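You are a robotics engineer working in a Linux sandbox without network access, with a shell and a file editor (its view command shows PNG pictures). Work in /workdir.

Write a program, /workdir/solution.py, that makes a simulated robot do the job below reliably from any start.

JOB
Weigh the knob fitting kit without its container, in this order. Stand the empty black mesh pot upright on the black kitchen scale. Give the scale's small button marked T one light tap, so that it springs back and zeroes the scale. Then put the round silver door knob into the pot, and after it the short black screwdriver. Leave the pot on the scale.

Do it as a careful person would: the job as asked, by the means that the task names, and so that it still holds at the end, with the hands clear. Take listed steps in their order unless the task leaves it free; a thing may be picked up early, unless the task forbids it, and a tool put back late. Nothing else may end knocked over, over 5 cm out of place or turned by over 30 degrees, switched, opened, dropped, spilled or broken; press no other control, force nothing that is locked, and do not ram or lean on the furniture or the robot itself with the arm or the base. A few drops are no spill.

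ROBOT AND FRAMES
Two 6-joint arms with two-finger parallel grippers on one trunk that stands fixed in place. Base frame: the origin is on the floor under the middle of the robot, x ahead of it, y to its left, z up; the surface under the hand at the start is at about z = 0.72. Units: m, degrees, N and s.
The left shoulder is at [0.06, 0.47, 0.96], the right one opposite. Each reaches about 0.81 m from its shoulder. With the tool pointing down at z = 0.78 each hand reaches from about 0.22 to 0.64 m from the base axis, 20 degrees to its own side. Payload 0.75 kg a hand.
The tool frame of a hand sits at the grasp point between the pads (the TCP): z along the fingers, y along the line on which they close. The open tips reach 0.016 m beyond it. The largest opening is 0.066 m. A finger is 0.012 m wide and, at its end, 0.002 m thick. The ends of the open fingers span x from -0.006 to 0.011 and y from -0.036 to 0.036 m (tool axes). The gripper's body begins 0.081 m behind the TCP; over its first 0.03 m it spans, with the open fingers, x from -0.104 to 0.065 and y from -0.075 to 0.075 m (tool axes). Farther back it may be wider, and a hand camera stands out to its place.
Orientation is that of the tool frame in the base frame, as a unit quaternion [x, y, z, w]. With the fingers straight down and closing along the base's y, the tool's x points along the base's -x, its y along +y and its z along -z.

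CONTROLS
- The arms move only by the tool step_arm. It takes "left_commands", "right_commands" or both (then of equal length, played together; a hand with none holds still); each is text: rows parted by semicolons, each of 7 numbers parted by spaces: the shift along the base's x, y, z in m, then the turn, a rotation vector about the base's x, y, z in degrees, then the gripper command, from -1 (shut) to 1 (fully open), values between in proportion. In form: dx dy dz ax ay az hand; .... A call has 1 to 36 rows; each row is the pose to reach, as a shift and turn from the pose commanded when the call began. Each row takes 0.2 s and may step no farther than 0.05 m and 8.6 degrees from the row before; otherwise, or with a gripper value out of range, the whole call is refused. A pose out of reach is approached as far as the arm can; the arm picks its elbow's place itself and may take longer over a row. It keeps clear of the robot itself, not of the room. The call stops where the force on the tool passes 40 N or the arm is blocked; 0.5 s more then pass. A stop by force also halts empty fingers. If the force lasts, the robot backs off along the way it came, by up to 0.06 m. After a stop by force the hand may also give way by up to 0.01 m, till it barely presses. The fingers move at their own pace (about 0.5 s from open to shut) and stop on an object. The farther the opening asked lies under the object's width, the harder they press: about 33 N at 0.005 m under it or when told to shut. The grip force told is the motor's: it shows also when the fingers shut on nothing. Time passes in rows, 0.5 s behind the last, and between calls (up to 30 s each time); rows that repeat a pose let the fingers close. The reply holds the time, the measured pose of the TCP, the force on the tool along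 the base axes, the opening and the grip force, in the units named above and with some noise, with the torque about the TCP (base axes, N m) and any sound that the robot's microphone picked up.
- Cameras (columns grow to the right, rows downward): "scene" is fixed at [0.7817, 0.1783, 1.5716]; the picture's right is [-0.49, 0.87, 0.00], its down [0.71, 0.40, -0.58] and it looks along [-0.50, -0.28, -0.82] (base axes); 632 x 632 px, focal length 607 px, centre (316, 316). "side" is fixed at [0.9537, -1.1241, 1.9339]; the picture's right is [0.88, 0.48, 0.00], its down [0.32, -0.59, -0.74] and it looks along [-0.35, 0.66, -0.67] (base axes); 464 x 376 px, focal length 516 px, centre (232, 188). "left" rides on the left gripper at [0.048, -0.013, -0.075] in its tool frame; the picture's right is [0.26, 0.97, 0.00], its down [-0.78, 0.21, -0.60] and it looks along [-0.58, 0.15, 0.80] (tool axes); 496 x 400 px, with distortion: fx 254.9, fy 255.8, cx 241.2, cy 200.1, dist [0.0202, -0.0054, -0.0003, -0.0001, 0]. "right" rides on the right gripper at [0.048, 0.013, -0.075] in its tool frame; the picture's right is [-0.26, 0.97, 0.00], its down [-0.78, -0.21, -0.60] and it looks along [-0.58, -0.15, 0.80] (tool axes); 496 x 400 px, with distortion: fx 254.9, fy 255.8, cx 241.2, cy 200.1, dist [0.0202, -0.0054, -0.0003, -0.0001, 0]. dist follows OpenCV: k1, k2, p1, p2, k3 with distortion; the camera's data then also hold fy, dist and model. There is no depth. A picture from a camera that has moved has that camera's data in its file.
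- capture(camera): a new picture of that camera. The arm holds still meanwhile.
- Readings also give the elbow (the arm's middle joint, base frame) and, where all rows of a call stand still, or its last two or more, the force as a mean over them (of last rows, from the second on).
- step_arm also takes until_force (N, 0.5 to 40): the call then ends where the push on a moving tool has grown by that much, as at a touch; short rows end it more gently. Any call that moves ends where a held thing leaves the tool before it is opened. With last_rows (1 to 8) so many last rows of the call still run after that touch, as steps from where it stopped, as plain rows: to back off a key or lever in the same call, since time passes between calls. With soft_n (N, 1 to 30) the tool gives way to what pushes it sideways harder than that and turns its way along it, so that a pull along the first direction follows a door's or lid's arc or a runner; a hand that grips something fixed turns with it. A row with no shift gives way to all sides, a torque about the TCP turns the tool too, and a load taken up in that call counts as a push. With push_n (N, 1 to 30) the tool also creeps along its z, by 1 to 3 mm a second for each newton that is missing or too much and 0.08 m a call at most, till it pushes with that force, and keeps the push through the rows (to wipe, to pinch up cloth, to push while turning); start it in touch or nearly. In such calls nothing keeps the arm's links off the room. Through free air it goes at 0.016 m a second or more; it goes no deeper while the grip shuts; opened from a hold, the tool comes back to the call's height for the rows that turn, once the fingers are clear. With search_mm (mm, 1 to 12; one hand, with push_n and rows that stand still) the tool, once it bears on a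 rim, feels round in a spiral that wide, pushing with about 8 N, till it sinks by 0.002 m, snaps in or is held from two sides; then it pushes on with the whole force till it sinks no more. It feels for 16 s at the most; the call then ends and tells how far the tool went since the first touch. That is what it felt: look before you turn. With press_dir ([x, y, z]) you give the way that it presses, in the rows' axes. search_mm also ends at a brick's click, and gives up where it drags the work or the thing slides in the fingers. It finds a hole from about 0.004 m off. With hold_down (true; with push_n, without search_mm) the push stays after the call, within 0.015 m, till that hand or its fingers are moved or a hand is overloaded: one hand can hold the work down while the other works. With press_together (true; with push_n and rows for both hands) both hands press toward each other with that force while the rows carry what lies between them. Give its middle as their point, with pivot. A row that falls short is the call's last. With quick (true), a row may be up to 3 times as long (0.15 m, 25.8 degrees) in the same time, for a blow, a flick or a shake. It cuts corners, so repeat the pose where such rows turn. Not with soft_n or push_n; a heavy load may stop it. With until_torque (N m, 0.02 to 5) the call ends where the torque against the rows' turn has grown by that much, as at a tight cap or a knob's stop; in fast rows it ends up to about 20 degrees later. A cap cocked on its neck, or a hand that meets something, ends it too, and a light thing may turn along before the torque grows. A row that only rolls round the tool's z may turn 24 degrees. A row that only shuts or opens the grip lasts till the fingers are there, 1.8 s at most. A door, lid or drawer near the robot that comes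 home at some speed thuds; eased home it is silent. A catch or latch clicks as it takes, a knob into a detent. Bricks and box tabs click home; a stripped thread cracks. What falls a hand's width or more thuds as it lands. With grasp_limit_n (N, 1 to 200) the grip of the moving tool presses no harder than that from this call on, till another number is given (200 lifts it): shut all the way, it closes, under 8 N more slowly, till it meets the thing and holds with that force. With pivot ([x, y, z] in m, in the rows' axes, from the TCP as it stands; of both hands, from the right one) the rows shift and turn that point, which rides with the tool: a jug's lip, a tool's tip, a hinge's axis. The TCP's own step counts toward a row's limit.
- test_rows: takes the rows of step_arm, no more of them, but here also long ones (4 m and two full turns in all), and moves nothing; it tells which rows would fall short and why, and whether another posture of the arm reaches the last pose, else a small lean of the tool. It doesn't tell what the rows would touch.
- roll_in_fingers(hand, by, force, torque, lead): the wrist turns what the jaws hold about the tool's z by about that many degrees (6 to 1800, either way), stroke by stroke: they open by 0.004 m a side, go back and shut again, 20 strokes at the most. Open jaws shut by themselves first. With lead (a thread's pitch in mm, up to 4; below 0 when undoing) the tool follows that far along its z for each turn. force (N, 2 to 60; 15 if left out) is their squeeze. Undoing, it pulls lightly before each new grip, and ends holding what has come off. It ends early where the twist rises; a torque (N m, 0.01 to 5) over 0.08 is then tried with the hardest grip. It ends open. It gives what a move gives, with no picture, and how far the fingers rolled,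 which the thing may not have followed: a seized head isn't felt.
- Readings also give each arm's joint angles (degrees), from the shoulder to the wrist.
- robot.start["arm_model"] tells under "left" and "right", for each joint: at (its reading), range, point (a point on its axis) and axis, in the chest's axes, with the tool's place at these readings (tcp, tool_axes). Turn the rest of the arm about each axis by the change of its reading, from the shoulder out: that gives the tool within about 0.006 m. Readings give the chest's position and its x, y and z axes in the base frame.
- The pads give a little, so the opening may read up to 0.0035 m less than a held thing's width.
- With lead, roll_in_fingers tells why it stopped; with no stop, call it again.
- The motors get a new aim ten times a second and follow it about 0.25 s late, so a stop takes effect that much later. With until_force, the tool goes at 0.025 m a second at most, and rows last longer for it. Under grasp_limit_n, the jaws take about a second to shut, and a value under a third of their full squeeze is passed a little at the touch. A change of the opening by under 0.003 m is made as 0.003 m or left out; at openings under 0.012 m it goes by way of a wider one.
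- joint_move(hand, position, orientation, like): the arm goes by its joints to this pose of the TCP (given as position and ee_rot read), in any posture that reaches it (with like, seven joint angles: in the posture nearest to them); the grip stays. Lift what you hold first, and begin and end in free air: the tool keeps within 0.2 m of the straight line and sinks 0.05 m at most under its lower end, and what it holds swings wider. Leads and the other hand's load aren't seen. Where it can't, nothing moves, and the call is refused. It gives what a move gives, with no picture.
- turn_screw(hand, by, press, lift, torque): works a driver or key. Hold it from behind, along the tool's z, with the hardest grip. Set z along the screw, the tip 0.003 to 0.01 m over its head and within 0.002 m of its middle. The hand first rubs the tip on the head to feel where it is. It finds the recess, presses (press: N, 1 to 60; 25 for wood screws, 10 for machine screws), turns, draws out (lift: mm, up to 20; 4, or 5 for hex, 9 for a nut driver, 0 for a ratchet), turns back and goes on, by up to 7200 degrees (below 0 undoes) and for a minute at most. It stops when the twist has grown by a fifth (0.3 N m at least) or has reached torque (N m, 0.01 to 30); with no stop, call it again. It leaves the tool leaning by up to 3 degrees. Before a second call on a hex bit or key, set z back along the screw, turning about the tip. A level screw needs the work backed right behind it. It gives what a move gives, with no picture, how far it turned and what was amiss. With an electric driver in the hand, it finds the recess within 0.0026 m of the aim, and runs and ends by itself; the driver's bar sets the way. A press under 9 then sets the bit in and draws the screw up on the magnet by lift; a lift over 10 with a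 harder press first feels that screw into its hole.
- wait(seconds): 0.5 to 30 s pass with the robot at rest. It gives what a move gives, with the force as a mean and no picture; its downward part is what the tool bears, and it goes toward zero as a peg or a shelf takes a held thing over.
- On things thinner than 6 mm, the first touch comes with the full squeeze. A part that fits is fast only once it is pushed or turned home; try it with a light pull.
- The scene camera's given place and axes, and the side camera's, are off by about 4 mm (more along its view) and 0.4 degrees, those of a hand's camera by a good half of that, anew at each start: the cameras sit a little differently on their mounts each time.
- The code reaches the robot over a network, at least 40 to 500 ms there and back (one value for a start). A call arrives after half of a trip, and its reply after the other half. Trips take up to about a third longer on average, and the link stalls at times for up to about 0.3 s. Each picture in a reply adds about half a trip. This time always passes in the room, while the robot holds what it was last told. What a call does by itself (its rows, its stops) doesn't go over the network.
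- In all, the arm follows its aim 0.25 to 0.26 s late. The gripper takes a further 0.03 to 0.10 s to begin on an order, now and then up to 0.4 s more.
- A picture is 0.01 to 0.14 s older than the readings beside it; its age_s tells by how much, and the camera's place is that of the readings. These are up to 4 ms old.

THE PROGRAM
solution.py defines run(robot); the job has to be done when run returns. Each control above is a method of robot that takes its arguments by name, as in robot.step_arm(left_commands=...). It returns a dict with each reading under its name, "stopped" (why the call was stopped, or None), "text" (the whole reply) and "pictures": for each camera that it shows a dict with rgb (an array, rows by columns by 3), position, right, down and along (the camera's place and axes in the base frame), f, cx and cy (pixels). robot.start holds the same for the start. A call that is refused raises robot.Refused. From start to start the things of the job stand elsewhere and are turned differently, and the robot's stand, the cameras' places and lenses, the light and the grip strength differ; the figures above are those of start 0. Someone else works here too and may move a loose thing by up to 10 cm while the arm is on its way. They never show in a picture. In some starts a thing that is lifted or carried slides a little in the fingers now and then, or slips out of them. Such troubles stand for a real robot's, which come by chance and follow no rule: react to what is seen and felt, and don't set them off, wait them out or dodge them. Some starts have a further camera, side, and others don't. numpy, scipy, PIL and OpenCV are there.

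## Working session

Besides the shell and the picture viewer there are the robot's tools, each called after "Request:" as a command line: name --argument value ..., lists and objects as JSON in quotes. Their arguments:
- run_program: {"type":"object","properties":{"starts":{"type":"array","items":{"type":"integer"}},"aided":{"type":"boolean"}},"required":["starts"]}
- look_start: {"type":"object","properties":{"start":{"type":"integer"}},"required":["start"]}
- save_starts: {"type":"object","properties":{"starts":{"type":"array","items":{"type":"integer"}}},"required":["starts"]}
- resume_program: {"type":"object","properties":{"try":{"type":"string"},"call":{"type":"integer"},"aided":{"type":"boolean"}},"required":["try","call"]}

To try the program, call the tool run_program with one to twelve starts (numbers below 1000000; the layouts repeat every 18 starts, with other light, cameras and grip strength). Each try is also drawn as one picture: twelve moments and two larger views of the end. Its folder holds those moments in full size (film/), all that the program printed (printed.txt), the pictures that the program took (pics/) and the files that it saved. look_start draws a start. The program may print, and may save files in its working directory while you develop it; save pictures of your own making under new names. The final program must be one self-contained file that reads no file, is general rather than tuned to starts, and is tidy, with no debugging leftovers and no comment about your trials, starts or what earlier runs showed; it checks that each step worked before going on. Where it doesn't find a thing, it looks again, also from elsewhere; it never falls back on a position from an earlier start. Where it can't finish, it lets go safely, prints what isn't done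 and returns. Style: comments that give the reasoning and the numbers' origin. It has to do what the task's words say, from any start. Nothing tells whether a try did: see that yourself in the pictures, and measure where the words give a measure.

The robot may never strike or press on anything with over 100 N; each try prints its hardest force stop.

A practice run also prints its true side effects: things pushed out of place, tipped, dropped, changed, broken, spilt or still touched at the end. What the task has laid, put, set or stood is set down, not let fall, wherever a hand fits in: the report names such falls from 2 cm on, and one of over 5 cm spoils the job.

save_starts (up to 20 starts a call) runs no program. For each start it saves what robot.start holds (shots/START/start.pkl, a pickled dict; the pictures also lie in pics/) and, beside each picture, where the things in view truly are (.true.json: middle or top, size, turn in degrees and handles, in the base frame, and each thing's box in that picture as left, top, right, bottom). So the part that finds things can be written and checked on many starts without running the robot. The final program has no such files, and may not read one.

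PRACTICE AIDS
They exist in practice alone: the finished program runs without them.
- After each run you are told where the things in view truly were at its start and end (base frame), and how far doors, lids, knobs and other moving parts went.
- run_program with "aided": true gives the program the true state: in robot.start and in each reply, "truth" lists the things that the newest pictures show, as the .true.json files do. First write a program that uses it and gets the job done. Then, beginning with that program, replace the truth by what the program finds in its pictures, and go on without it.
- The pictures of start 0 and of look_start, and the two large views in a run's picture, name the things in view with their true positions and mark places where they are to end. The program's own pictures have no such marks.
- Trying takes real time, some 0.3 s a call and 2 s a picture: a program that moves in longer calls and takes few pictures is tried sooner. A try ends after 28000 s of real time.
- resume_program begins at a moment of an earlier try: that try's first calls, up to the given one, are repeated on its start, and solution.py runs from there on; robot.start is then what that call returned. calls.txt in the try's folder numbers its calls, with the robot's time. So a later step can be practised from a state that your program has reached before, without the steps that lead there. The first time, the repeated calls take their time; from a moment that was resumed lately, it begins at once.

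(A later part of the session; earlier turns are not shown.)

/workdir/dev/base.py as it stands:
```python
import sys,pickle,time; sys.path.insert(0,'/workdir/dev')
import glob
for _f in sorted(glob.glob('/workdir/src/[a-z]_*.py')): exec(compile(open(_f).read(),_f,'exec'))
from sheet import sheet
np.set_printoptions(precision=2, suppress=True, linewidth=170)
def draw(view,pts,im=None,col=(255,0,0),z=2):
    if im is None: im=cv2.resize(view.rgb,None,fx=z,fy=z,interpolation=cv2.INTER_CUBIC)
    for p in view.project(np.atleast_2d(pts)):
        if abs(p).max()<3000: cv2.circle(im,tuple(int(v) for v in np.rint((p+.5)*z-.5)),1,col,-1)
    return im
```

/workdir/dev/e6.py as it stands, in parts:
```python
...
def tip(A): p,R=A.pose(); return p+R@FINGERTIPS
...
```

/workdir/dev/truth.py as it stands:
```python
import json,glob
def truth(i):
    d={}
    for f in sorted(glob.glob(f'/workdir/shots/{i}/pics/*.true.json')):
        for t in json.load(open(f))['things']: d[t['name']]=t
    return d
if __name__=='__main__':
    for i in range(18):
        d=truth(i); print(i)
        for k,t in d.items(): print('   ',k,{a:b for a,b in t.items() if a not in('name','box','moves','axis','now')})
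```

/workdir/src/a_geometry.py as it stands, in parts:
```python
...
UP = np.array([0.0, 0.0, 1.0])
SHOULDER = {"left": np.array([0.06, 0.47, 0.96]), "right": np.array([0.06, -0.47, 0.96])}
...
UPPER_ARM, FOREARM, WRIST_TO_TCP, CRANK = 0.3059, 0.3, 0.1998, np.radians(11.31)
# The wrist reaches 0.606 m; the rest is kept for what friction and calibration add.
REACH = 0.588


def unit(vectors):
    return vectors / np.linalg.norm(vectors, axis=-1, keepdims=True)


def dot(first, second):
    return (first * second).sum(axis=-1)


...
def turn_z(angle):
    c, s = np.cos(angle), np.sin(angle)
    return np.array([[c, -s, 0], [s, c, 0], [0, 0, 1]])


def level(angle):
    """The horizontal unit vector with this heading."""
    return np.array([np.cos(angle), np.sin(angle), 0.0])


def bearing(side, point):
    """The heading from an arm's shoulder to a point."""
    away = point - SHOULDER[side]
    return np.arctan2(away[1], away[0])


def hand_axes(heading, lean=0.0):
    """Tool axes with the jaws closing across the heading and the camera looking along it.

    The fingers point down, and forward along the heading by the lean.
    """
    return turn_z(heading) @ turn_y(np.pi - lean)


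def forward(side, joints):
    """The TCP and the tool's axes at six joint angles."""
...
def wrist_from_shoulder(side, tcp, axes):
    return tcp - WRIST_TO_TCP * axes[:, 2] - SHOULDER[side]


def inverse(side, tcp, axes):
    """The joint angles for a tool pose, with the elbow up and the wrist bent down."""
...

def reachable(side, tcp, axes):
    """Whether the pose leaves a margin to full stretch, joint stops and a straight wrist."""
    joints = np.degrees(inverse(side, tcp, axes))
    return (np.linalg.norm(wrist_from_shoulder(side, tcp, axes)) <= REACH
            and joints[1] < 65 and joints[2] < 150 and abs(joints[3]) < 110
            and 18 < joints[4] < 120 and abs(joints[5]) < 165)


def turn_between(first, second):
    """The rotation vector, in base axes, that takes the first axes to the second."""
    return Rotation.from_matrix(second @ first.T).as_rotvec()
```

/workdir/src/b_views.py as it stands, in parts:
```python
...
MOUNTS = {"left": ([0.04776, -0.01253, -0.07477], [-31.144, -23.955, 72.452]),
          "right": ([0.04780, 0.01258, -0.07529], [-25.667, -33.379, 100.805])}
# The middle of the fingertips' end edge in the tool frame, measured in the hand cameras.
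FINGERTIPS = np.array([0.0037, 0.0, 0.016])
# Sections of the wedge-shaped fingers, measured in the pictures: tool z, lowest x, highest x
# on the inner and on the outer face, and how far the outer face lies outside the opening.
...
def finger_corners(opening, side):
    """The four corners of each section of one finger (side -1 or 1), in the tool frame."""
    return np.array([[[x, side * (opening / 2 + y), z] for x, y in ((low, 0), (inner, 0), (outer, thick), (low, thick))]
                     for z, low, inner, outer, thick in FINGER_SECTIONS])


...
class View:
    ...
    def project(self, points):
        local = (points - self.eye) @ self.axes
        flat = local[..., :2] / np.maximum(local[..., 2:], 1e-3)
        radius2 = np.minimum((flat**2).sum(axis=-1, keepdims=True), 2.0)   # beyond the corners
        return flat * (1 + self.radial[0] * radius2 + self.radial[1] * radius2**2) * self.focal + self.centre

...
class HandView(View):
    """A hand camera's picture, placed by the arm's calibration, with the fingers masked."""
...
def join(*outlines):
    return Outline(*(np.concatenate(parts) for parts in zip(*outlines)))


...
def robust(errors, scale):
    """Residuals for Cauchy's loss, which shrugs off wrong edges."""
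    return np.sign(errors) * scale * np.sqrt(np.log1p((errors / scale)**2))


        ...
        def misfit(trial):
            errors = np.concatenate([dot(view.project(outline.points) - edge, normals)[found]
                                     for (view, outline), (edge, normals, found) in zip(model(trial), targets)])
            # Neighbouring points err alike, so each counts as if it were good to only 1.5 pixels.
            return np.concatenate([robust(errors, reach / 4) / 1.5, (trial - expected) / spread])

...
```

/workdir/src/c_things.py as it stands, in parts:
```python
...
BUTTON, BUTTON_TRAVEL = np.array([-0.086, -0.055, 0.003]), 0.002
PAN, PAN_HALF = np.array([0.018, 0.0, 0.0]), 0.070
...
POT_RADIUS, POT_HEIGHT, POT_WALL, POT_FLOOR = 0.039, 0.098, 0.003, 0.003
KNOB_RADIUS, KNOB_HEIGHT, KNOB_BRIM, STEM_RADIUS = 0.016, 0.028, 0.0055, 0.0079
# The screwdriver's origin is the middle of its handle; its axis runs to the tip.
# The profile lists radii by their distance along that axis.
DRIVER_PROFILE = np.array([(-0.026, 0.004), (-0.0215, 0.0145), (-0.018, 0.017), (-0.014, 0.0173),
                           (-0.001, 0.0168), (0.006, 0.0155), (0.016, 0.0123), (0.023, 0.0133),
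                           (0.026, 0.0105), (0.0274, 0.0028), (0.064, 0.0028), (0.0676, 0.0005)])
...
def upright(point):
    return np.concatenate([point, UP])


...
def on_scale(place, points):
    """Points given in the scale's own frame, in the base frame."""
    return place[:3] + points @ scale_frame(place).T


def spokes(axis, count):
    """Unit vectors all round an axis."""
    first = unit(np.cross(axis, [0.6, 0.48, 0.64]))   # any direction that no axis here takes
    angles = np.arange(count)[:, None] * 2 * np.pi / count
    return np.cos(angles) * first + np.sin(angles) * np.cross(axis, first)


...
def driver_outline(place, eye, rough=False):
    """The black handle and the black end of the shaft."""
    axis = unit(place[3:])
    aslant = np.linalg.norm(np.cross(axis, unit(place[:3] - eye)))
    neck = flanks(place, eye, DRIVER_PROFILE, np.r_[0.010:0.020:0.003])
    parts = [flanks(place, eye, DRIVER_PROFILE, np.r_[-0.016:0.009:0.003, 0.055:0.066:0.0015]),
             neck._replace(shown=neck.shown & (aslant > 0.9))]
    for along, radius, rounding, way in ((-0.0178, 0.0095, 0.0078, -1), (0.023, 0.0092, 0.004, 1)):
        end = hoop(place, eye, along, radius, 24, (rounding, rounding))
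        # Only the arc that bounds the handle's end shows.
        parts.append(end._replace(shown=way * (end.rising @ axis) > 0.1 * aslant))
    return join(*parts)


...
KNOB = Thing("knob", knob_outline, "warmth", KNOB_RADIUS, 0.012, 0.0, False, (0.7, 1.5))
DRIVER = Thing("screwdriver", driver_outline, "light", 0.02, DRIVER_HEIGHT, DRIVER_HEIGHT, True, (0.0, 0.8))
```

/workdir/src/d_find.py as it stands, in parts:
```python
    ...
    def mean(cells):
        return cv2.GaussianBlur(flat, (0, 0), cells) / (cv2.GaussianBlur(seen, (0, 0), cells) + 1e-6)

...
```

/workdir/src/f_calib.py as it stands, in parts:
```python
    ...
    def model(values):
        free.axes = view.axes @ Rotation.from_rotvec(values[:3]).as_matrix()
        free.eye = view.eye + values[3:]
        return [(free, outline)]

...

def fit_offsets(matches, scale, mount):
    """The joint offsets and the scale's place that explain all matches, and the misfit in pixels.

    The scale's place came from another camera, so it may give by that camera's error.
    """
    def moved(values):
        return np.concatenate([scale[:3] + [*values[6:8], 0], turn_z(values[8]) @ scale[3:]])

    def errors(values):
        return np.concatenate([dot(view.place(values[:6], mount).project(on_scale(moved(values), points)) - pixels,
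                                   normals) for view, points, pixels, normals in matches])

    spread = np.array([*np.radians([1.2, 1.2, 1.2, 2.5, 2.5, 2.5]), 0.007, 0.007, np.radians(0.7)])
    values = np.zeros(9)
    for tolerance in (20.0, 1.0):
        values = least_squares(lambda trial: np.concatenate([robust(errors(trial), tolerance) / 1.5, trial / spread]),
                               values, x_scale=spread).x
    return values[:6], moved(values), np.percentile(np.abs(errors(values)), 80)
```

```bash
cd /workdir && python3 - <<'E'
def edit(path,*pairs):
    s=open(path).read()
    for a,b in pairs:
        assert a in s,(path,a)
        s=s.replace(a,b)
    open(path,'w').write(s)
edit('src/c_things.py',("0.055:0.066:0.0015]","0.0545:0.0655:0.0005]"),
 ('''    """The black handle and the black end of the shaft."""''','''    """The black handle and the black end of the shaft.

    The end gets as many points as the handle: it tells the way round, and other dark things lack it.
    """'''))
s=open('src/a_geometry.py').read()
a=s.index("def reachable("); b=s.index("def turn_between")
s=s[:a]+'''def tcp_for(tips, axes):
    return tips - axes @ FINGERTIPS


def ease(side, tips, axes):
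    """How well a pose keeps off full stretch, the joints' stops and a straight wrist.

    1 is ample, and under 0 is too near. The stops are in the robot's arm model.
    """
    tcp = tcp_for(tips, axes)
    _, shoulder, elbow, forearm, wrist, roll = np.degrees(inverse(side, tcp, axes))
    return min((REACH - np.linalg.norm(wrist_from_shoulder(side, tcp, axes))) / 0.02,
               (65 - shoulder) / 5, (160 - elbow) / 10, (140 - abs(forearm)) / 90,
               (wrist - 18) / 15, (120 - wrist) / 10, (165 - abs(roll)) / 90, 1.0)


def pulled_in(side, tips, axes):
    """The fingertips' place, drawn level toward the shoulder as far as the reach needs."""
    wrist = wrist_from_shoulder(side, tcp_for(tips, axes), axes)
    excess = np.hypot(wrist[0], wrist[1]) - np.sqrt(REACH**2 - wrist[2]**2)
    return tips - max(excess, 0.0) * unit(wrist * [1, 1, 0])


'''+s[b:]
s=s.replace("REACH = 0.588\n","""REACH = 0.592
# The middle of the fingertips' end edge in the tool frame, measured in the hand cameras.
FINGERTIPS = np.array([0.0037, 0.0, 0.016])
""")
open('src/a_geometry.py','w').write(s)
edit('src/b_views.py',("""# The middle of the fingertips' end edge in the tool frame, measured in the hand cameras.
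FINGERTIPS = np.array([0.0037, 0.0, 0.016])
""",""))
s=open('src/f_calib.py').read()
a=s.index("def fit_offsets")
s=s[:a]+'''def fit_offsets(matches, scale, mounts):
    """Both arms' joint offsets and the scale's place that explain all matches, and the misfit.

    The scale's place came from another camera, so it may give by that camera's error.
    """
    def unpack(values):
        return (dict(zip(SHOULDER, values[:12].reshape(2, 6))),
                np.concatenate([scale[:3] + [*values[12:14], 0], turn_z(values[14]) @ scale[3:]]))

    def errors(values):
        offsets, place = unpack(values)
        return np.concatenate([
            dot(view.place(offsets[view.side], mounts[view.side]).project(on_scale(place, points)) - pixels, normals)
            for view, points, pixels, normals in matches])

    # The wrist's joints make most of the hand's error in angle.
    spread = np.array([*np.radians([1.2, 0.6, 0.6, 2.5, 2.5, 2.5] * 2), 0.01, 0.01, np.radians(1.5)])
    values = np.zeros(15)
    for tolerance in (20.0, 1.0):
        values = least_squares(lambda trial: np.concatenate([robust(errors(trial), tolerance) / 1.5, trial / spread]),
                               values, x_scale=spread).x
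    return *unpack(values), np.percentile(np.abs(errors(values)), 80)
'''
open('src/f_calib.py','w').write(s)
E
cat > src/e_arm.py <<'E'


# ---------------------------------------------------------------- arms

MAX_OPENING = 0.066
# What the joints rest short of their aim (reading less command, degrees) after moving
# in the negative (first row) and positive direction: friction over stiffness, measured
# from the readings. The arm goes on refining these values as it works.
FRICTION_LAG = np.radians([[0.15, 2.3, 0.7, 0.15, 0.25, 0.15], [-0.15, 0.0, 0.0, -0.15, -0.25, -0.15]])
# Joint errors under this are left alone: the motors wobble by about as much.
JOINT_SLACK = np.radians([0.05, 0.15, 0.15, 0.2, 0.15, 0.3])


class Setback(Exception):
    """A step went wrong in a way that another try may mend."""


class Arm:
    """One arm, steered by its fingertips' true place, with its joints' friction fed forward."""

    def __init__(self, robot, side):
        self.robot, self.side = robot, side
        self.offsets = np.zeros(6)   # true joint angles less their readings
        self.mount = np.zeros(3)     # true camera place less the given one, in tool axes
        self.lag = FRICTION_LAG.copy()
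        self.opening = MAX_OPENING
        self.note(robot.start)
        # Rows count from the pose last commanded, which no reply tells: None while it isn't known.
        self.command = None
        self.goal = self.pose()

    def note(self, reply):
        axes = Rotation.from_quat(reply[self.side + "_ee_rot"]).as_matrix()
        self.joints = inverse(self.side, np.array(reply[self.side + "_position"]), axes)
        self.width = reply[self.side + "_grip_width"]

    def pose(self):
        """Where the fingertips and the tool's axes truly are."""
        tcp, axes = forward(self.side, self.joints + self.offsets)
        return tcp + axes @ FINGERTIPS, axes

    def joints_for(self, tips, axes):
        return inverse(self.side, tcp_for(tips, axes), axes)

    def look(self):
        picture = self.robot.capture(camera=self.side)["pictures"][self.side]
        return HandView(picture, self.side, self.width, self.offsets, self.mount)

    def route(self, tips, axes, step):
        """Poses along a straight line to the given one, a row apart.

        The hand turns as it would if the joints went evenly: so the wrist never
        straightens on the way, and its last joint keeps off its stops.
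        """
        first, last = self.joints_for(*self.goal), self.joints_for(tips, axes)
        count = int(max(np.linalg.norm(tips - self.goal[0]) / step, np.abs(last - first)[3:].max() / np.radians(7))) + 1
        return [(self.goal[0] + part * (tips - self.goal[0]), forward(self.side, first + part * (last - first))[1])
                for part in np.arange(1, count) / count] + [(tips, axes)]

    def commands_for(self, poses):
        """The commands that bring the fingertips to these poses, and each joint's last direction."""
        wanted = self.joints.copy()
        lag = self.joints - inverse(self.side, *self.command)
        way = np.zeros(6, int)
        commands = []
        for pose in poses:
            change = self.joints_for(*pose) - self.offsets - wanted
            moves = np.abs(change) > JOINT_SLACK
            way[moves] = np.sign(change[moves])
            wanted[moves] += change[moves]
            lag = np.where(moves, np.where(way > 0, self.lag[1], self.lag[0]), lag)
            joints = wanted - lag
            joints[2] = max(joints[2], CRANK + np.radians(12))   # never quite stretched
            commands.append(forward(self.side, joints))
        return commands, way

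    def play(self, rows, **options):
        """Send rows of shifts and turns; tells why the call ended early, or None."""
        grip = 2 * self.opening / MAX_OPENING - 1
        text = ";".join(" ".join(f"{value:.5f}" for value in (*row, grip)) for row in rows)
        reply = self.robot.step_arm(**{self.side + "_commands": text}, **options)
        self.note(reply)
        return reply["stopped"] or ("a pose was out of reach" if "out of reach" in reply["text"] else None)

    def send(self, commands, **options):
        """Play the commands, in as many rows and calls as they need."""
        path, last = [], self.command
        for tcp, axes in commands:
            # A row may step 0.05 m and 8.6 degrees, so longer steps are split.
            turn = turn_between(last[1], axes)
            count = int(max(np.linalg.norm(tcp - last[0]) / 0.049, np.linalg.norm(turn) / 0.148)) + 1
            path += [(last[0] + part * (tcp - last[0]), Rotation.from_rotvec(part * turn).as_matrix() @ last[1])
                     for part in np.arange(1, count + 1) / count]
            last = (tcp, axes)
        for first in range(0, len(path), 36):
            batch, start, self.command = path[first:first + 36], self.command, None
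            stopped = self.play([[*(tcp - start[0]), *np.degrees(turn_between(start[1], axes))]
                                 for tcp, axes in batch], **options)
            if stopped:
                raise Setback(f"the {self.side} arm was stopped: {stopped}")
            self.command = batch[-1]

    def follow(self, poses, learn=True):
        """Go through these poses in one sweep."""
        commands, way = self.commands_for(poses)
        self.send(commands)
        self.goal = poses[-1]
        if learn:
            # Sag shifts both directions' lag alike; only part is taken up, because of the wobble.
            lag = self.joints - inverse(self.side, *self.command)
            surprise = np.clip(lag - np.where(way > 0, self.lag[1], self.lag[0]), -0.02, 0.02) * (way != 0)
            self.lag += surprise * (0.3 + 0.3 * np.array([way < 0, way > 0]))

    def move(self, tips, axes=None, within=0.01, step=0.03):
        """Move in a straight line, and correct until the fingertips are within this distance."""
        axes = self.goal[1] if axes is None else axes
        self.follow(self.route(tips, axes, step))
        for _ in range(8):
            if np.linalg.norm(self.pose()[0] - tips) < within:
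                break
            self.follow([(tips, axes)])

    def rise(self, height, step=0.02):
        """Go straight up until the fingertips are at least this high."""
        tips, axes = self.goal
        if tips[2] < height:
            self.move(pulled_in(self.side, np.array([*tips[:2], height]), axes), step=step)

    def transfer(self, tips, axes):
        """Swing through free air by the joints; after that the command is known exactly."""
        joints = self.joints_for(tips, axes) - self.offsets
        command = forward(self.side, joints - self.lag.mean(axis=0))
        # The left arm's joints count mirrored, and the readings hold a third joint that is fixed.
        mirror = [-1, 1, 1, -1, 1, -1] if self.side == "left" else 1
        self.note(self.robot.joint_move(
            hand=self.side, position=command[0].tolist(),
            orientation=Rotation.from_matrix(command[1]).as_quat().tolist(),
            like=np.insert(np.degrees(joints * mirror), 2, 0.0).tolist()))
        self.command, self.goal = command, (tips, axes)

    def regain(self, height):
        """After a stop: go straight up into free air by plain shifts, and take a known command."""
        tips, axes = self.pose()
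        target = pulled_in(self.side, np.array([*tips[:2], max(height, tips[2])]), axes)
        count = int(np.linalg.norm(target - tips) / 0.02) + 1
        self.play([[*(part * (target - tips)), 0, 0, 0] for part in np.arange(1, count + 1) / count])
        self.transfer(target, axes)

    def grip(self, opening, **options):
        """Set the jaws and wait for them; a row that only moves them lasts till they are there."""
        self.opening = opening
        self.send([self.command] * 2, **options)
E
cat > src/g_plan.py <<'E'


# ---------------------------------------------------------------- planning

# A way to take a thing: the fingertips' pose, the width it has there, and the opening to come with.
Grasp = namedtuple("Grasp", "tips axes width opening")
HEADINGS = np.radians(np.arange(-165, 166, 15))
# The gap kept to the pot's wall inside it: 1.5 mm for the cameras and as much for the wobble.
POT_GAP = 0.003


def hand_points(opening):
    """Points along the fingers' edges and over the gripper's underside, from the fingertips."""
    parts = np.linspace(0, 1, 16)[:, None, None, None, None]
    corners = np.array([finger_corners(opening, side) for side in (-1, 1)])
    edges = corners[:, :-1] + parts * np.diff(corners, axis=1)
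    # The body's extent is given with the robot.
    body = np.stack(np.meshgrid(np.linspace(-0.104, 0.065, 12), np.linspace(-0.075, 0.075, 11), [-0.081]), axis=-1)
    return np.concatenate([edges.reshape(-1, 3), body.reshape(-1, 3)]) - FINGERTIPS


def solid_points(thing, place):
    """Points all over the knob or the screwdriver."""
    profile = DRIVER_PROFILE if thing is DRIVER else KNOB_PROFILE
    stations = np.linspace(profile[0, 0], profile[-1, 0], 24)[:, None, None]
    return (place[:3] + stations * place[3:] + np.interp(stations, *profile.T) * spokes(place[3:], 12)).reshape(-1, 3)


def gap_to_pot(points, pot):
    """The least distance from the points to the pot, taken as a solid cylinder."""
    beside = np.linalg.norm(points[..., :2] - pot[:2], axis=-1) - POT_RADIUS
    return np.hypot(np.maximum(beside, 0), np.maximum(points[..., 2] - pot[2] - POT_HEIGHT, 0)).min()


def camera_pose(side, point, axes, distance):
    """The fingertips' place at which the point shows just above them, that far from the camera."""
    ahead = np.array(MOUNTS[side][0]) + distance * np.array([-np.sin(0.33), 0.0, np.cos(0.33)])
    return pulled_in(side, point - axes @ (ahead - FINGERTIPS), axes)


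def best_heading(side, point, lean, tips_for, worth=lambda tips, axes: 1.0):
    """The easiest pose with this lean near a point, as (ease, tips, axes).

    tips_for(axes) places the fingertips; they must also reach 5 cm higher. worth(tips, axes)
    caps the ease, for what else matters.
    """
    options = []
    for heading in bearing(side, point) + HEADINGS:
        axes = hand_axes(heading, lean)
        tips = tips_for(axes)
        value = min(ease(side, tips, axes), ease(side, tips + 0.05 * UP, axes))
        if value > 0:
            value = min(value, worth(tips, axes))
        # Other things being equal, the hand faces away from the shoulder.
        options.append((value + 0.05 * np.cos(heading - bearing(side, point)) - 0.05, tips, axes))
    return max(options, key=lambda option: option[0])


def plan_pot(side, pot, spot):
    """A pinch on the pot's wall, and the hand's pose with the pot at the spot; the lean stays."""
    options = []
    for lean in np.radians(np.arange(0, 31, 5)):
        for wall in (-1, 1):
            # 22 mm down, the tips bear on the mesh and the pads on the rim, so that the pot can't tip.
            ends = [best_heading(side, centre, lean, lambda axes: centre + wall * POT_RADIUS * axes[:, 1]
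                                 + (POT_HEIGHT - 0.022) * UP + 0.011 * axes[:, 2] * [1, 1, 0])
                    for centre in (pot[:3], spot)]
            options.append((min(ends[0][0], ends[1][0], 0.7) - 0.5 * lean, min(ends[0][0], ends[1][0]), ends))
    _, worst, (taking, setting) = max(options, key=lambda option: option[0] + (option[1] > 0))
    if worst < 0:
        raise Setback("the pot or the scale is out of reach")
    return Grasp(*taking[1:], POT_WALL, 0.032), setting[1:]


def room(opening, pot):
    """A worth for best_heading: the hand's gap to the pot, of which 1 cm is the least and 3 cm ample."""
    points = hand_points(opening)
    return lambda tips, axes: (gap_to_pot(tips + points @ axes.T, pot) - 0.01) / 0.02


def plan_tap(side, button, pot):
    """The pose at which the shut fingers' lowest edge touches the button's middle."""
    def tips_for(axes):
        corners = (finger_corners(0.0, 1)[0, :2] - FINGERTIPS) @ axes.T
        return button - corners[corners[:, 2].argmin()]

    options = [(*best_heading(side, button, lean, tips_for, room(0.0, pot)), lean)
               for lean in np.radians([10, 15, 20, 25, 30])]
    value, tips, axes, _ = max(options, key=lambda option: option[0] - 0.5 * option[3] + (option[0] > 0))
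    if value < 0:
        raise Setback("the button is out of reach")
    return tips, axes


def deepest(load, hand, floor):
    """The fingertips' place from the pot's foot at which load and fingers reach deepest into it.

    Both are points from the fingertips. The load stays above the floor given; None if it doesn't fit.
    """
    def fit(height):
        below = hand[hand[:, 2] + height < POT_HEIGHT + POT_GAP]
        return cv2.minEnclosingCircle(np.concatenate([load, below])[:, :2].astype(np.float32) * 1000)

    limit = 1000 * (POT_RADIUS - POT_WALL / 2 - POT_GAP)
    low, high = floor - load[:, 2].min(), 2 * POT_HEIGHT
    if fit(high)[1] > limit:
        return None
    while high - low > 0.0005:
        low, high = (low, (low + high) / 2) if fit((low + high) / 2)[1] <= limit else ((low + high) / 2, high)
    return np.array([*(-np.array(fit(high)[0]) / 1000), high])


def plan_drop(side, thing, held, width, pot):
    """The pose in the pot at which to let go of a thing, as (cost, tips, axes), or None.

    held is the thing's place in the tool's axes, from the fingertips. The cost is the
    thing's fall, with a little added for a slanting thing and a hard pose.
    """
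    load, hand = solid_points(thing, held), hand_points(width + RELEASE)
    # The screwdriver may come down on the knob's brim.
    floor = POT_FLOOR + (0.012 if thing is DRIVER else 0.002)
    options = []
    for lean in np.radians(np.arange(-60, 61, 3)):
        frame = hand_axes(0.0, lean)
        offset = deepest(load @ frame.T, hand @ frame.T, floor)
        if offset is not None:
            fall = offset[2] + (load @ frame[2]).min() - POT_FLOOR
            options.append((fall + 0.02 * np.arccos(abs(held[3:] @ frame[2])), lean, frame.T @ offset))
    best = None
    for cost, lean, offset in sorted(options):
        if best is not None and cost > best[0]:
            break
        value, tips, axes = best_heading(side, pot[:3], lean, lambda axes: pot[:3] + axes @ offset)
        cost += 0.004 * (1 - value)
        if value > 0 and (best is None or cost < best[0]):
            best = (cost, tips, axes)
    return best


def in_hand(place, tips, axes):
    return np.concatenate([(place[:3] - tips) @ axes, place[3:] @ axes])


def from_hand(held, tips, axes):
    return np.concatenate([tips + axes @ held[:3], axes @ held[3:]])


def knob_grasps(side, knob, pot):
    """Grasps by the stem's end, so that the knob hangs as far below the fingertips as it can."""
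    for lean in np.radians(np.arange(0, 37, 6)):
        value, tips, axes = best_heading(
            side, knob[:3], lean, lambda axes: knob[:3] + (KNOB_HEIGHT - 0.003) * UP + 0.005 * axes[:, 2],
            room(0.034, pot))
        yield value, Grasp(tips, axes, 2 * STEM_RADIUS, 0.034)


def driver_grasps(side, driver, pot):
    """Grasps by one end, with the other end to go into the pot first.

    The fingers slant toward the leading end, which then points down more steeply in the pot.
    The camera is on that end's side, to see it.
    """
    heading = np.arctan2(driver[4], driver[3])
    for station, width, way in DRIVER_HOLDS:
        for slant in np.radians([0, 10, 20]):
            options = []
            for roll in np.radians([0, -10, 10, -20, 20]):
                axes = Rotation.from_rotvec(roll * driver[3:]).as_matrix() @ hand_axes(heading + (way > 0) * np.pi, -slant)
                tips = driver[:3] + station * driver[3:] + 0.006 * axes[:, 2]
                value = min(ease(side, tips, axes), ease(side, tips + 0.05 * UP, axes), room(width + 0.02, pot)(tips, axes))
                options.append((value * (1 - abs(roll)), Grasp(tips, axes, width, width + 0.02)))
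            yield max(options, key=lambda option: option[0])


# Where along its axis the screwdriver is held, its width there, and the way that then leads.
DRIVER_HOLDS = [(0.048, 0.0056, -1), (-0.012, 0.0345, 1)]
# By how much the jaws open beyond a thing's width to let go of it.
RELEASE = 0.007


def plan_grasp(side, thing, place, pot):
    """The grasp from which the thing gets into the pot best."""
    options = []
    for value, grasp in (driver_grasps if thing is DRIVER else knob_grasps)(side, place, pot):
        drop = value > 0 and plan_drop(side, thing, in_hand(place, grasp.tips, grasp.axes), grasp.width, pot)
        if drop:
            options.append((drop[0] + 0.006 * (1 - value), grasp))
    if not options:
        raise Setback(f"the {thing.name} lies out of reach")
    return min(options, key=lambda option: option[0])[1]
E
python3 - <<'E'
s=open('/workdir/src/c_things.py').read()
s=s.replace("# The screwdriver's origin","""KNOB_PROFILE = np.array([(0.0, 0.013), (0.002, KNOB_RADIUS), (0.005, KNOB_RADIUS), (0.012, 0.006),
                         (KNOB_HEIGHT, STEM_RADIUS)])
# The screwdriver's origin""")
open('/workdir/src/c_things.py','w').write(s)
E
cat > dev/p1.py <<'E'
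exec(open('/workdir/dev/base.py').read())
from truth import truth
def desc(side,tips,axes): q=np.degrees(inverse(side,tcp_for(tips,axes),axes)); return 'lean%d q%d,%d,%d e%.1f'%(np.degrees(np.arccos(-axes[2,2])),q[3],q[4],q[5],ease(side,tips,axes))
for st in range(18):
    T=truth(st); sc=np.r_[T['kitchen scale']['centre'][:2],.738,1,0,0]; spot=on_scale(sc,PAN); spot=spot+.025*unit((SHOULDER['left']-spot)*[1,1,0]); pot=upright(spot); t0=time.time()
    g,(tp,ax)=plan_pot('right',upright(np.r_[T['pen pot']['centre'][:2],.72]),spot); o='%d pot %s > %s | tap %s'%(st,desc('right',g.tips,g.axes),desc('right',tp,ax),desc('right',*plan_tap('right',on_scale(sc,BUTTON),pot)))
    t=T['stubby screwdriver']; a=level(np.radians(t['yaw']))
    for th,pl in((KNOB,upright(np.r_[T['spare door knob']['centre'][:2],.72])),(DRIVER,np.r_[np.array(t['centre'])-.022*a,a])):
        try:
            g=plan_grasp('left',th,pl,pot); h=in_hand(pl,g.tips,g.axes); c,tp,ax=plan_drop('left',th,h,g.width,pot); p2=from_hand(h,tp,ax)
            o+='\n     %s w%d %s > %s fall %d depth %d tilt %d'%(th.name[:4],g.width*1e3,desc('left',g.tips,g.axes),desc('left',tp,ax),(solid_points(th,p2)[:,2].min()-.741)*1e3,(.836-tp[2])*1e3,np.degrees(np.arccos(abs(p2[5]))))
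        except Setback as e: o+=' '+str(e)
    print(o,'t%.1f'%(time.time()-t0))
E
python3 dev/p1.py
```

```text
0 pot lean0 q0,59,-4 e1.0 > lean0 q0,75,-3 e1.0 | tap lean20 q-33,29,79 e0.8
     knob w15 lean29 q-37,40,79 e0.9 > lean33 q0,44,0 e0.5 fall 48 depth 24 tilt 2
     scre w5 lean19 q30,40,80 e0.9 > lean48 q-46,37,66 e1.0 fall 12 depth 16 tilt 21 t0.9
1 pot lean15 q2,38,-6 e1.0 > lean15 q-11,65,49 e1.0 | tap lean20 q-21,32,50 e0.9
     knob w15 lean11 q-23,28,86 e0.7 > lean15 q0,57,0 e1.0 fall 40 depth 33 tilt 3
     scre w5 lean19 q-18,72,-55 e1.0 > lean48 q66,29,-90 e0.8 fall 12 depth 16 tilt 21 t0.8
2 pot lean0 q0,46,-5 e1.0 > lean0 q0,75,-3 e1.0 | tap lean20 q-33,29,79 e0.8
     knob w15 lean29 q-48,32,94 e0.8 > lean33 q0,44,0 e0.5 fall 48 depth 24 tilt 2
     scre w5 lean22 q23,68,42 e1.0 > lean48 q-46,37,66 e1.0 fall 12 depth 16 tilt 21 t0.9
3 pot lean15 q2,35,-6 e1.0 > lean15 q-11,65,49 e1.0 | tap lean20 q-21,32,50 e0.9
     knob w15 lean11 q19,33,-81 e0.9 > lean15 q0,57,0 e1.0 fall 40 depth 33 tilt 3
     scre w5 lean19 q30,42,59 e1.0 > lean48 q66,29,-90 e0.8 fall 12 depth 16 tilt 21 t0.8
4 pot lean25 q14,37,-31 e1.0 > lean25 q-15,53,37 e1.0 | tap lean20 q-18,36,47 e1.0
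     knob w15 lean24 q34,34,-79 e1.0 > lean24 q0,49,0 e1.0 fall 44 depth 29 tilt 0
     scre w5 lean22 q30,37,128 e0.4 > lean48 q-57,32,80 e0.9 fall 12 depth 16 tilt 21 t0.8
5 pot lean15 q1,42,-5 e1.0 > lean15 q-8,61,32 e1.0 | tap lean25 q-35,35,80 e0.9
     knob w15 lean24 q-33,35,78 e1.0 > lean29 q0,47,0 e0.4 fall 46 depth 26 tilt 5
     scre w5 lean22 q-22,54,-83 e0.9 > lean48 q-48,36,68 e1.0 fall 12 depth 16 tilt 21 t0.8
6 pot lean0 q0,48,-5 e1.0 > lean0 q0,74,10 e1.0 | tap lean20 q-32,30,78 e0.8
     knob w15 lean11 q-15,35,61 e1.0 > lean15 q0,59,0 e1.0 fall 40 depth 33 tilt 3
     scre w5 lean19 q-28,43,-86 e0.9 > lean48 q64,30,-87 e0.8 fall 12 depth 16 tilt 21 t0.7
7 pot lean0 q0,47,-5 e1.0 > lean0 q0,74,10 e1.0 | tap lean20 q-32,30,78 e0.8
     knob w15 lean18 q-37,28,102 e0.7 > lean18 q0,54,0 e1.0 fall 42 depth 32 tilt 0
     scre w5 lean27 q55,32,107 e0.6 > lean48 q64,30,-87 e0.8 fall 12 depth 16 tilt 21 t0.8
8 pot lean0 q0,55,-4 e1.0 > lean0 q0,75,57 e1.0 | tap lean20 q-28,33,74 e1.0
     knob w15 lean18 q-27,31,73 e0.9 > lean21 q0,56,0 e0.6 fall 42 depth 31 tilt 3
     scre w5 lean19 q-32,28,-104 e0.7 > lean48 q56,32,-78 e0.9 fall 12 depth 16 tilt 21 t0.8
9 pot lean0 q0,49,-5 e1.0 > lean0 q0,75,-3 e1.0 | tap lean20 q-33,29,79 e0.8
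     knob w15 lean36 q-42,44,81 e0.9 > lean36 q0,38,0 e0.9 fall 50 depth 23 tilt 0
     scre w5 lean19 q25,52,73 e1.0 > lean48 q-46,37,66 e1.0 fall 12 depth 16 tilt 21 t0.8
10 pot lean0 q0,54,-4 e1.0 > lean0 q0,75,57 e1.0 | tap lean20 q-28,33,74 e1.0
     knob w15 lean18 q-30,34,92 e0.8 > lean21 q0,56,0 e0.6 fall 42 depth 31 tilt 3
     scre w5 lean22 q-24,63,-59 e1.0 > lean48 q56,32,-78 e0.9 fall 12 depth 16 tilt 21 t0.8
11 pot lean15 q15,36,-50 e1.0 > lean15 q-11,65,49 e1.0 | tap lean20 q-21,32,50 e0.9
     knob w15 lean18 q-7,44,21 e1.0 > lean15 q0,57,0 e1.0 fall 40 depth 33 tilt 3
     scre w5 lean22 q22,70,37 e1.0 > lean48 q66,29,-90 e0.8 fall 12 depth 16 tilt 21 t0.7
12 pot lean0 q0,49,-5 e1.0 > lean0 q0,75,57 e1.0 | tap lean20 q-28,33,74 e1.0
     knob w15 lean24 q-21,38,49 e1.0 > lean24 q0,50,0 e1.0 fall 44 depth 29 tilt 0
     scre w5 lean9 q0,75,4 e1.0 > lean45 q-49,33,71 e1.0 fall 13 depth 20 tilt 35 t0.8
13 pot lean0 q0,49,-5 e1.0 > lean0 q0,68,-4 e1.0 | tap lean20 q-35,33,98 e0.7
     knob w15 lean24 q-29,40,72 e1.0 > lean27 q0,48,0 e0.9 fall 45 depth 28 tilt 3
     scre w5 lean22 q45,24,114 e0.4 > lean48 q-53,33,75 e1.0 fall 12 depth 16 tilt 21 t0.9
14 pot lean0 q0,49,-5 e1.0 > lean0 q0,74,10 e1.0 | tap lean20 q-32,30,78 e0.8
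     knob w15 lean18 q-26,32,72 e1.0 > lean18 q0,54,0 e1.0 fall 42 depth 32 tilt 0
     scre w5 lean19 q-22,52,-45 e1.0 > lean48 q64,30,-87 e0.8 fall 12 depth 16 tilt 21 t0.8
15 pot lean0 q0,53,-5 e1.0 > lean0 q0,75,57 e1.0 | tap lean20 q-28,33,74 e1.0
     knob w15 lean18 q-32,31,96 e0.8 > lean21 q0,56,0 e0.6 fall 42 depth 31 tilt 3
     scre w5 lean22 q-34,32,-126 e0.4 > lean48 q56,32,-78 e0.9 fall 12 depth 16 tilt 21 t0.8
16 pot lean15 q1,41,-5 e1.0 > lean15 q-8,61,32 e1.0 | tap lean25 q-35,35,80 e0.9
     knob w15 lean24 q32,36,-76 e1.0 > lean29 q0,47,0 e0.4 fall 46 depth 26 tilt 5
     scre w5 lean27 q-41,38,-135 e0.3 > lean48 q-48,36,68 e1.0 fall 12 depth 16 tilt 22 t0.8
17 pot lean0 q0,41,-6 e1.0 > lean0 q0,74,10 e1.0 | tap lean20 q-32,30,78 e0.8
     knob w15 lean11 q20,32,-82 e0.9 > lean15 q0,59,0 e1.0 fall 40 depth 33 tilt 3
     scre w34 lean19 q-32,29,-100 e0.7 > lean54 q-69,46,103 e0.7 fall 18 depth 3 tilt 15 t0.8
```

```bash
cd /workdir; ls; ls src dev runs; wc -l src/*
```

```text
dev
old
pics
runs
shots
solution.py
src
start0
dev:
a10.py
a11.py
a12.py
a13.py
a14.py
a15.py
a2.py
a3.py
a4.py
a5.py
a6.py
a7.py
a8.py
a9.py
b1.py
b2.py
base.py
bundle1.pkl
bundle14.pkl
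bundle8.pkl
cal9.pkl
cam0.py
e1.py
e2.py
e3.py
e4.py
e5.py
e6.py
fit0.py
kin0.py
lib0.py
m0.png
m1.png
m2.png
mont.py
p1.py
q.py
sheet.py
t1.py
truth.py
v.png
v2.png

runs:
002_start1
003_start12
003_start7
004_start0
005_start0
006_start9
007_start9
008_start1
008_start14
008_start8

src:
a_geometry.py
b_views.py
c_things.py
d_find.py
e_arm.py
f_calib.py
g_plan.py
  113 src/a_geometry.py
  180 src/b_views.py
  161 src/c_things.py
   80 src/d_find.py
  152 src/e_arm.py
   84 src/f_calib.py
  190 src/g_plan.py
  960 total
```

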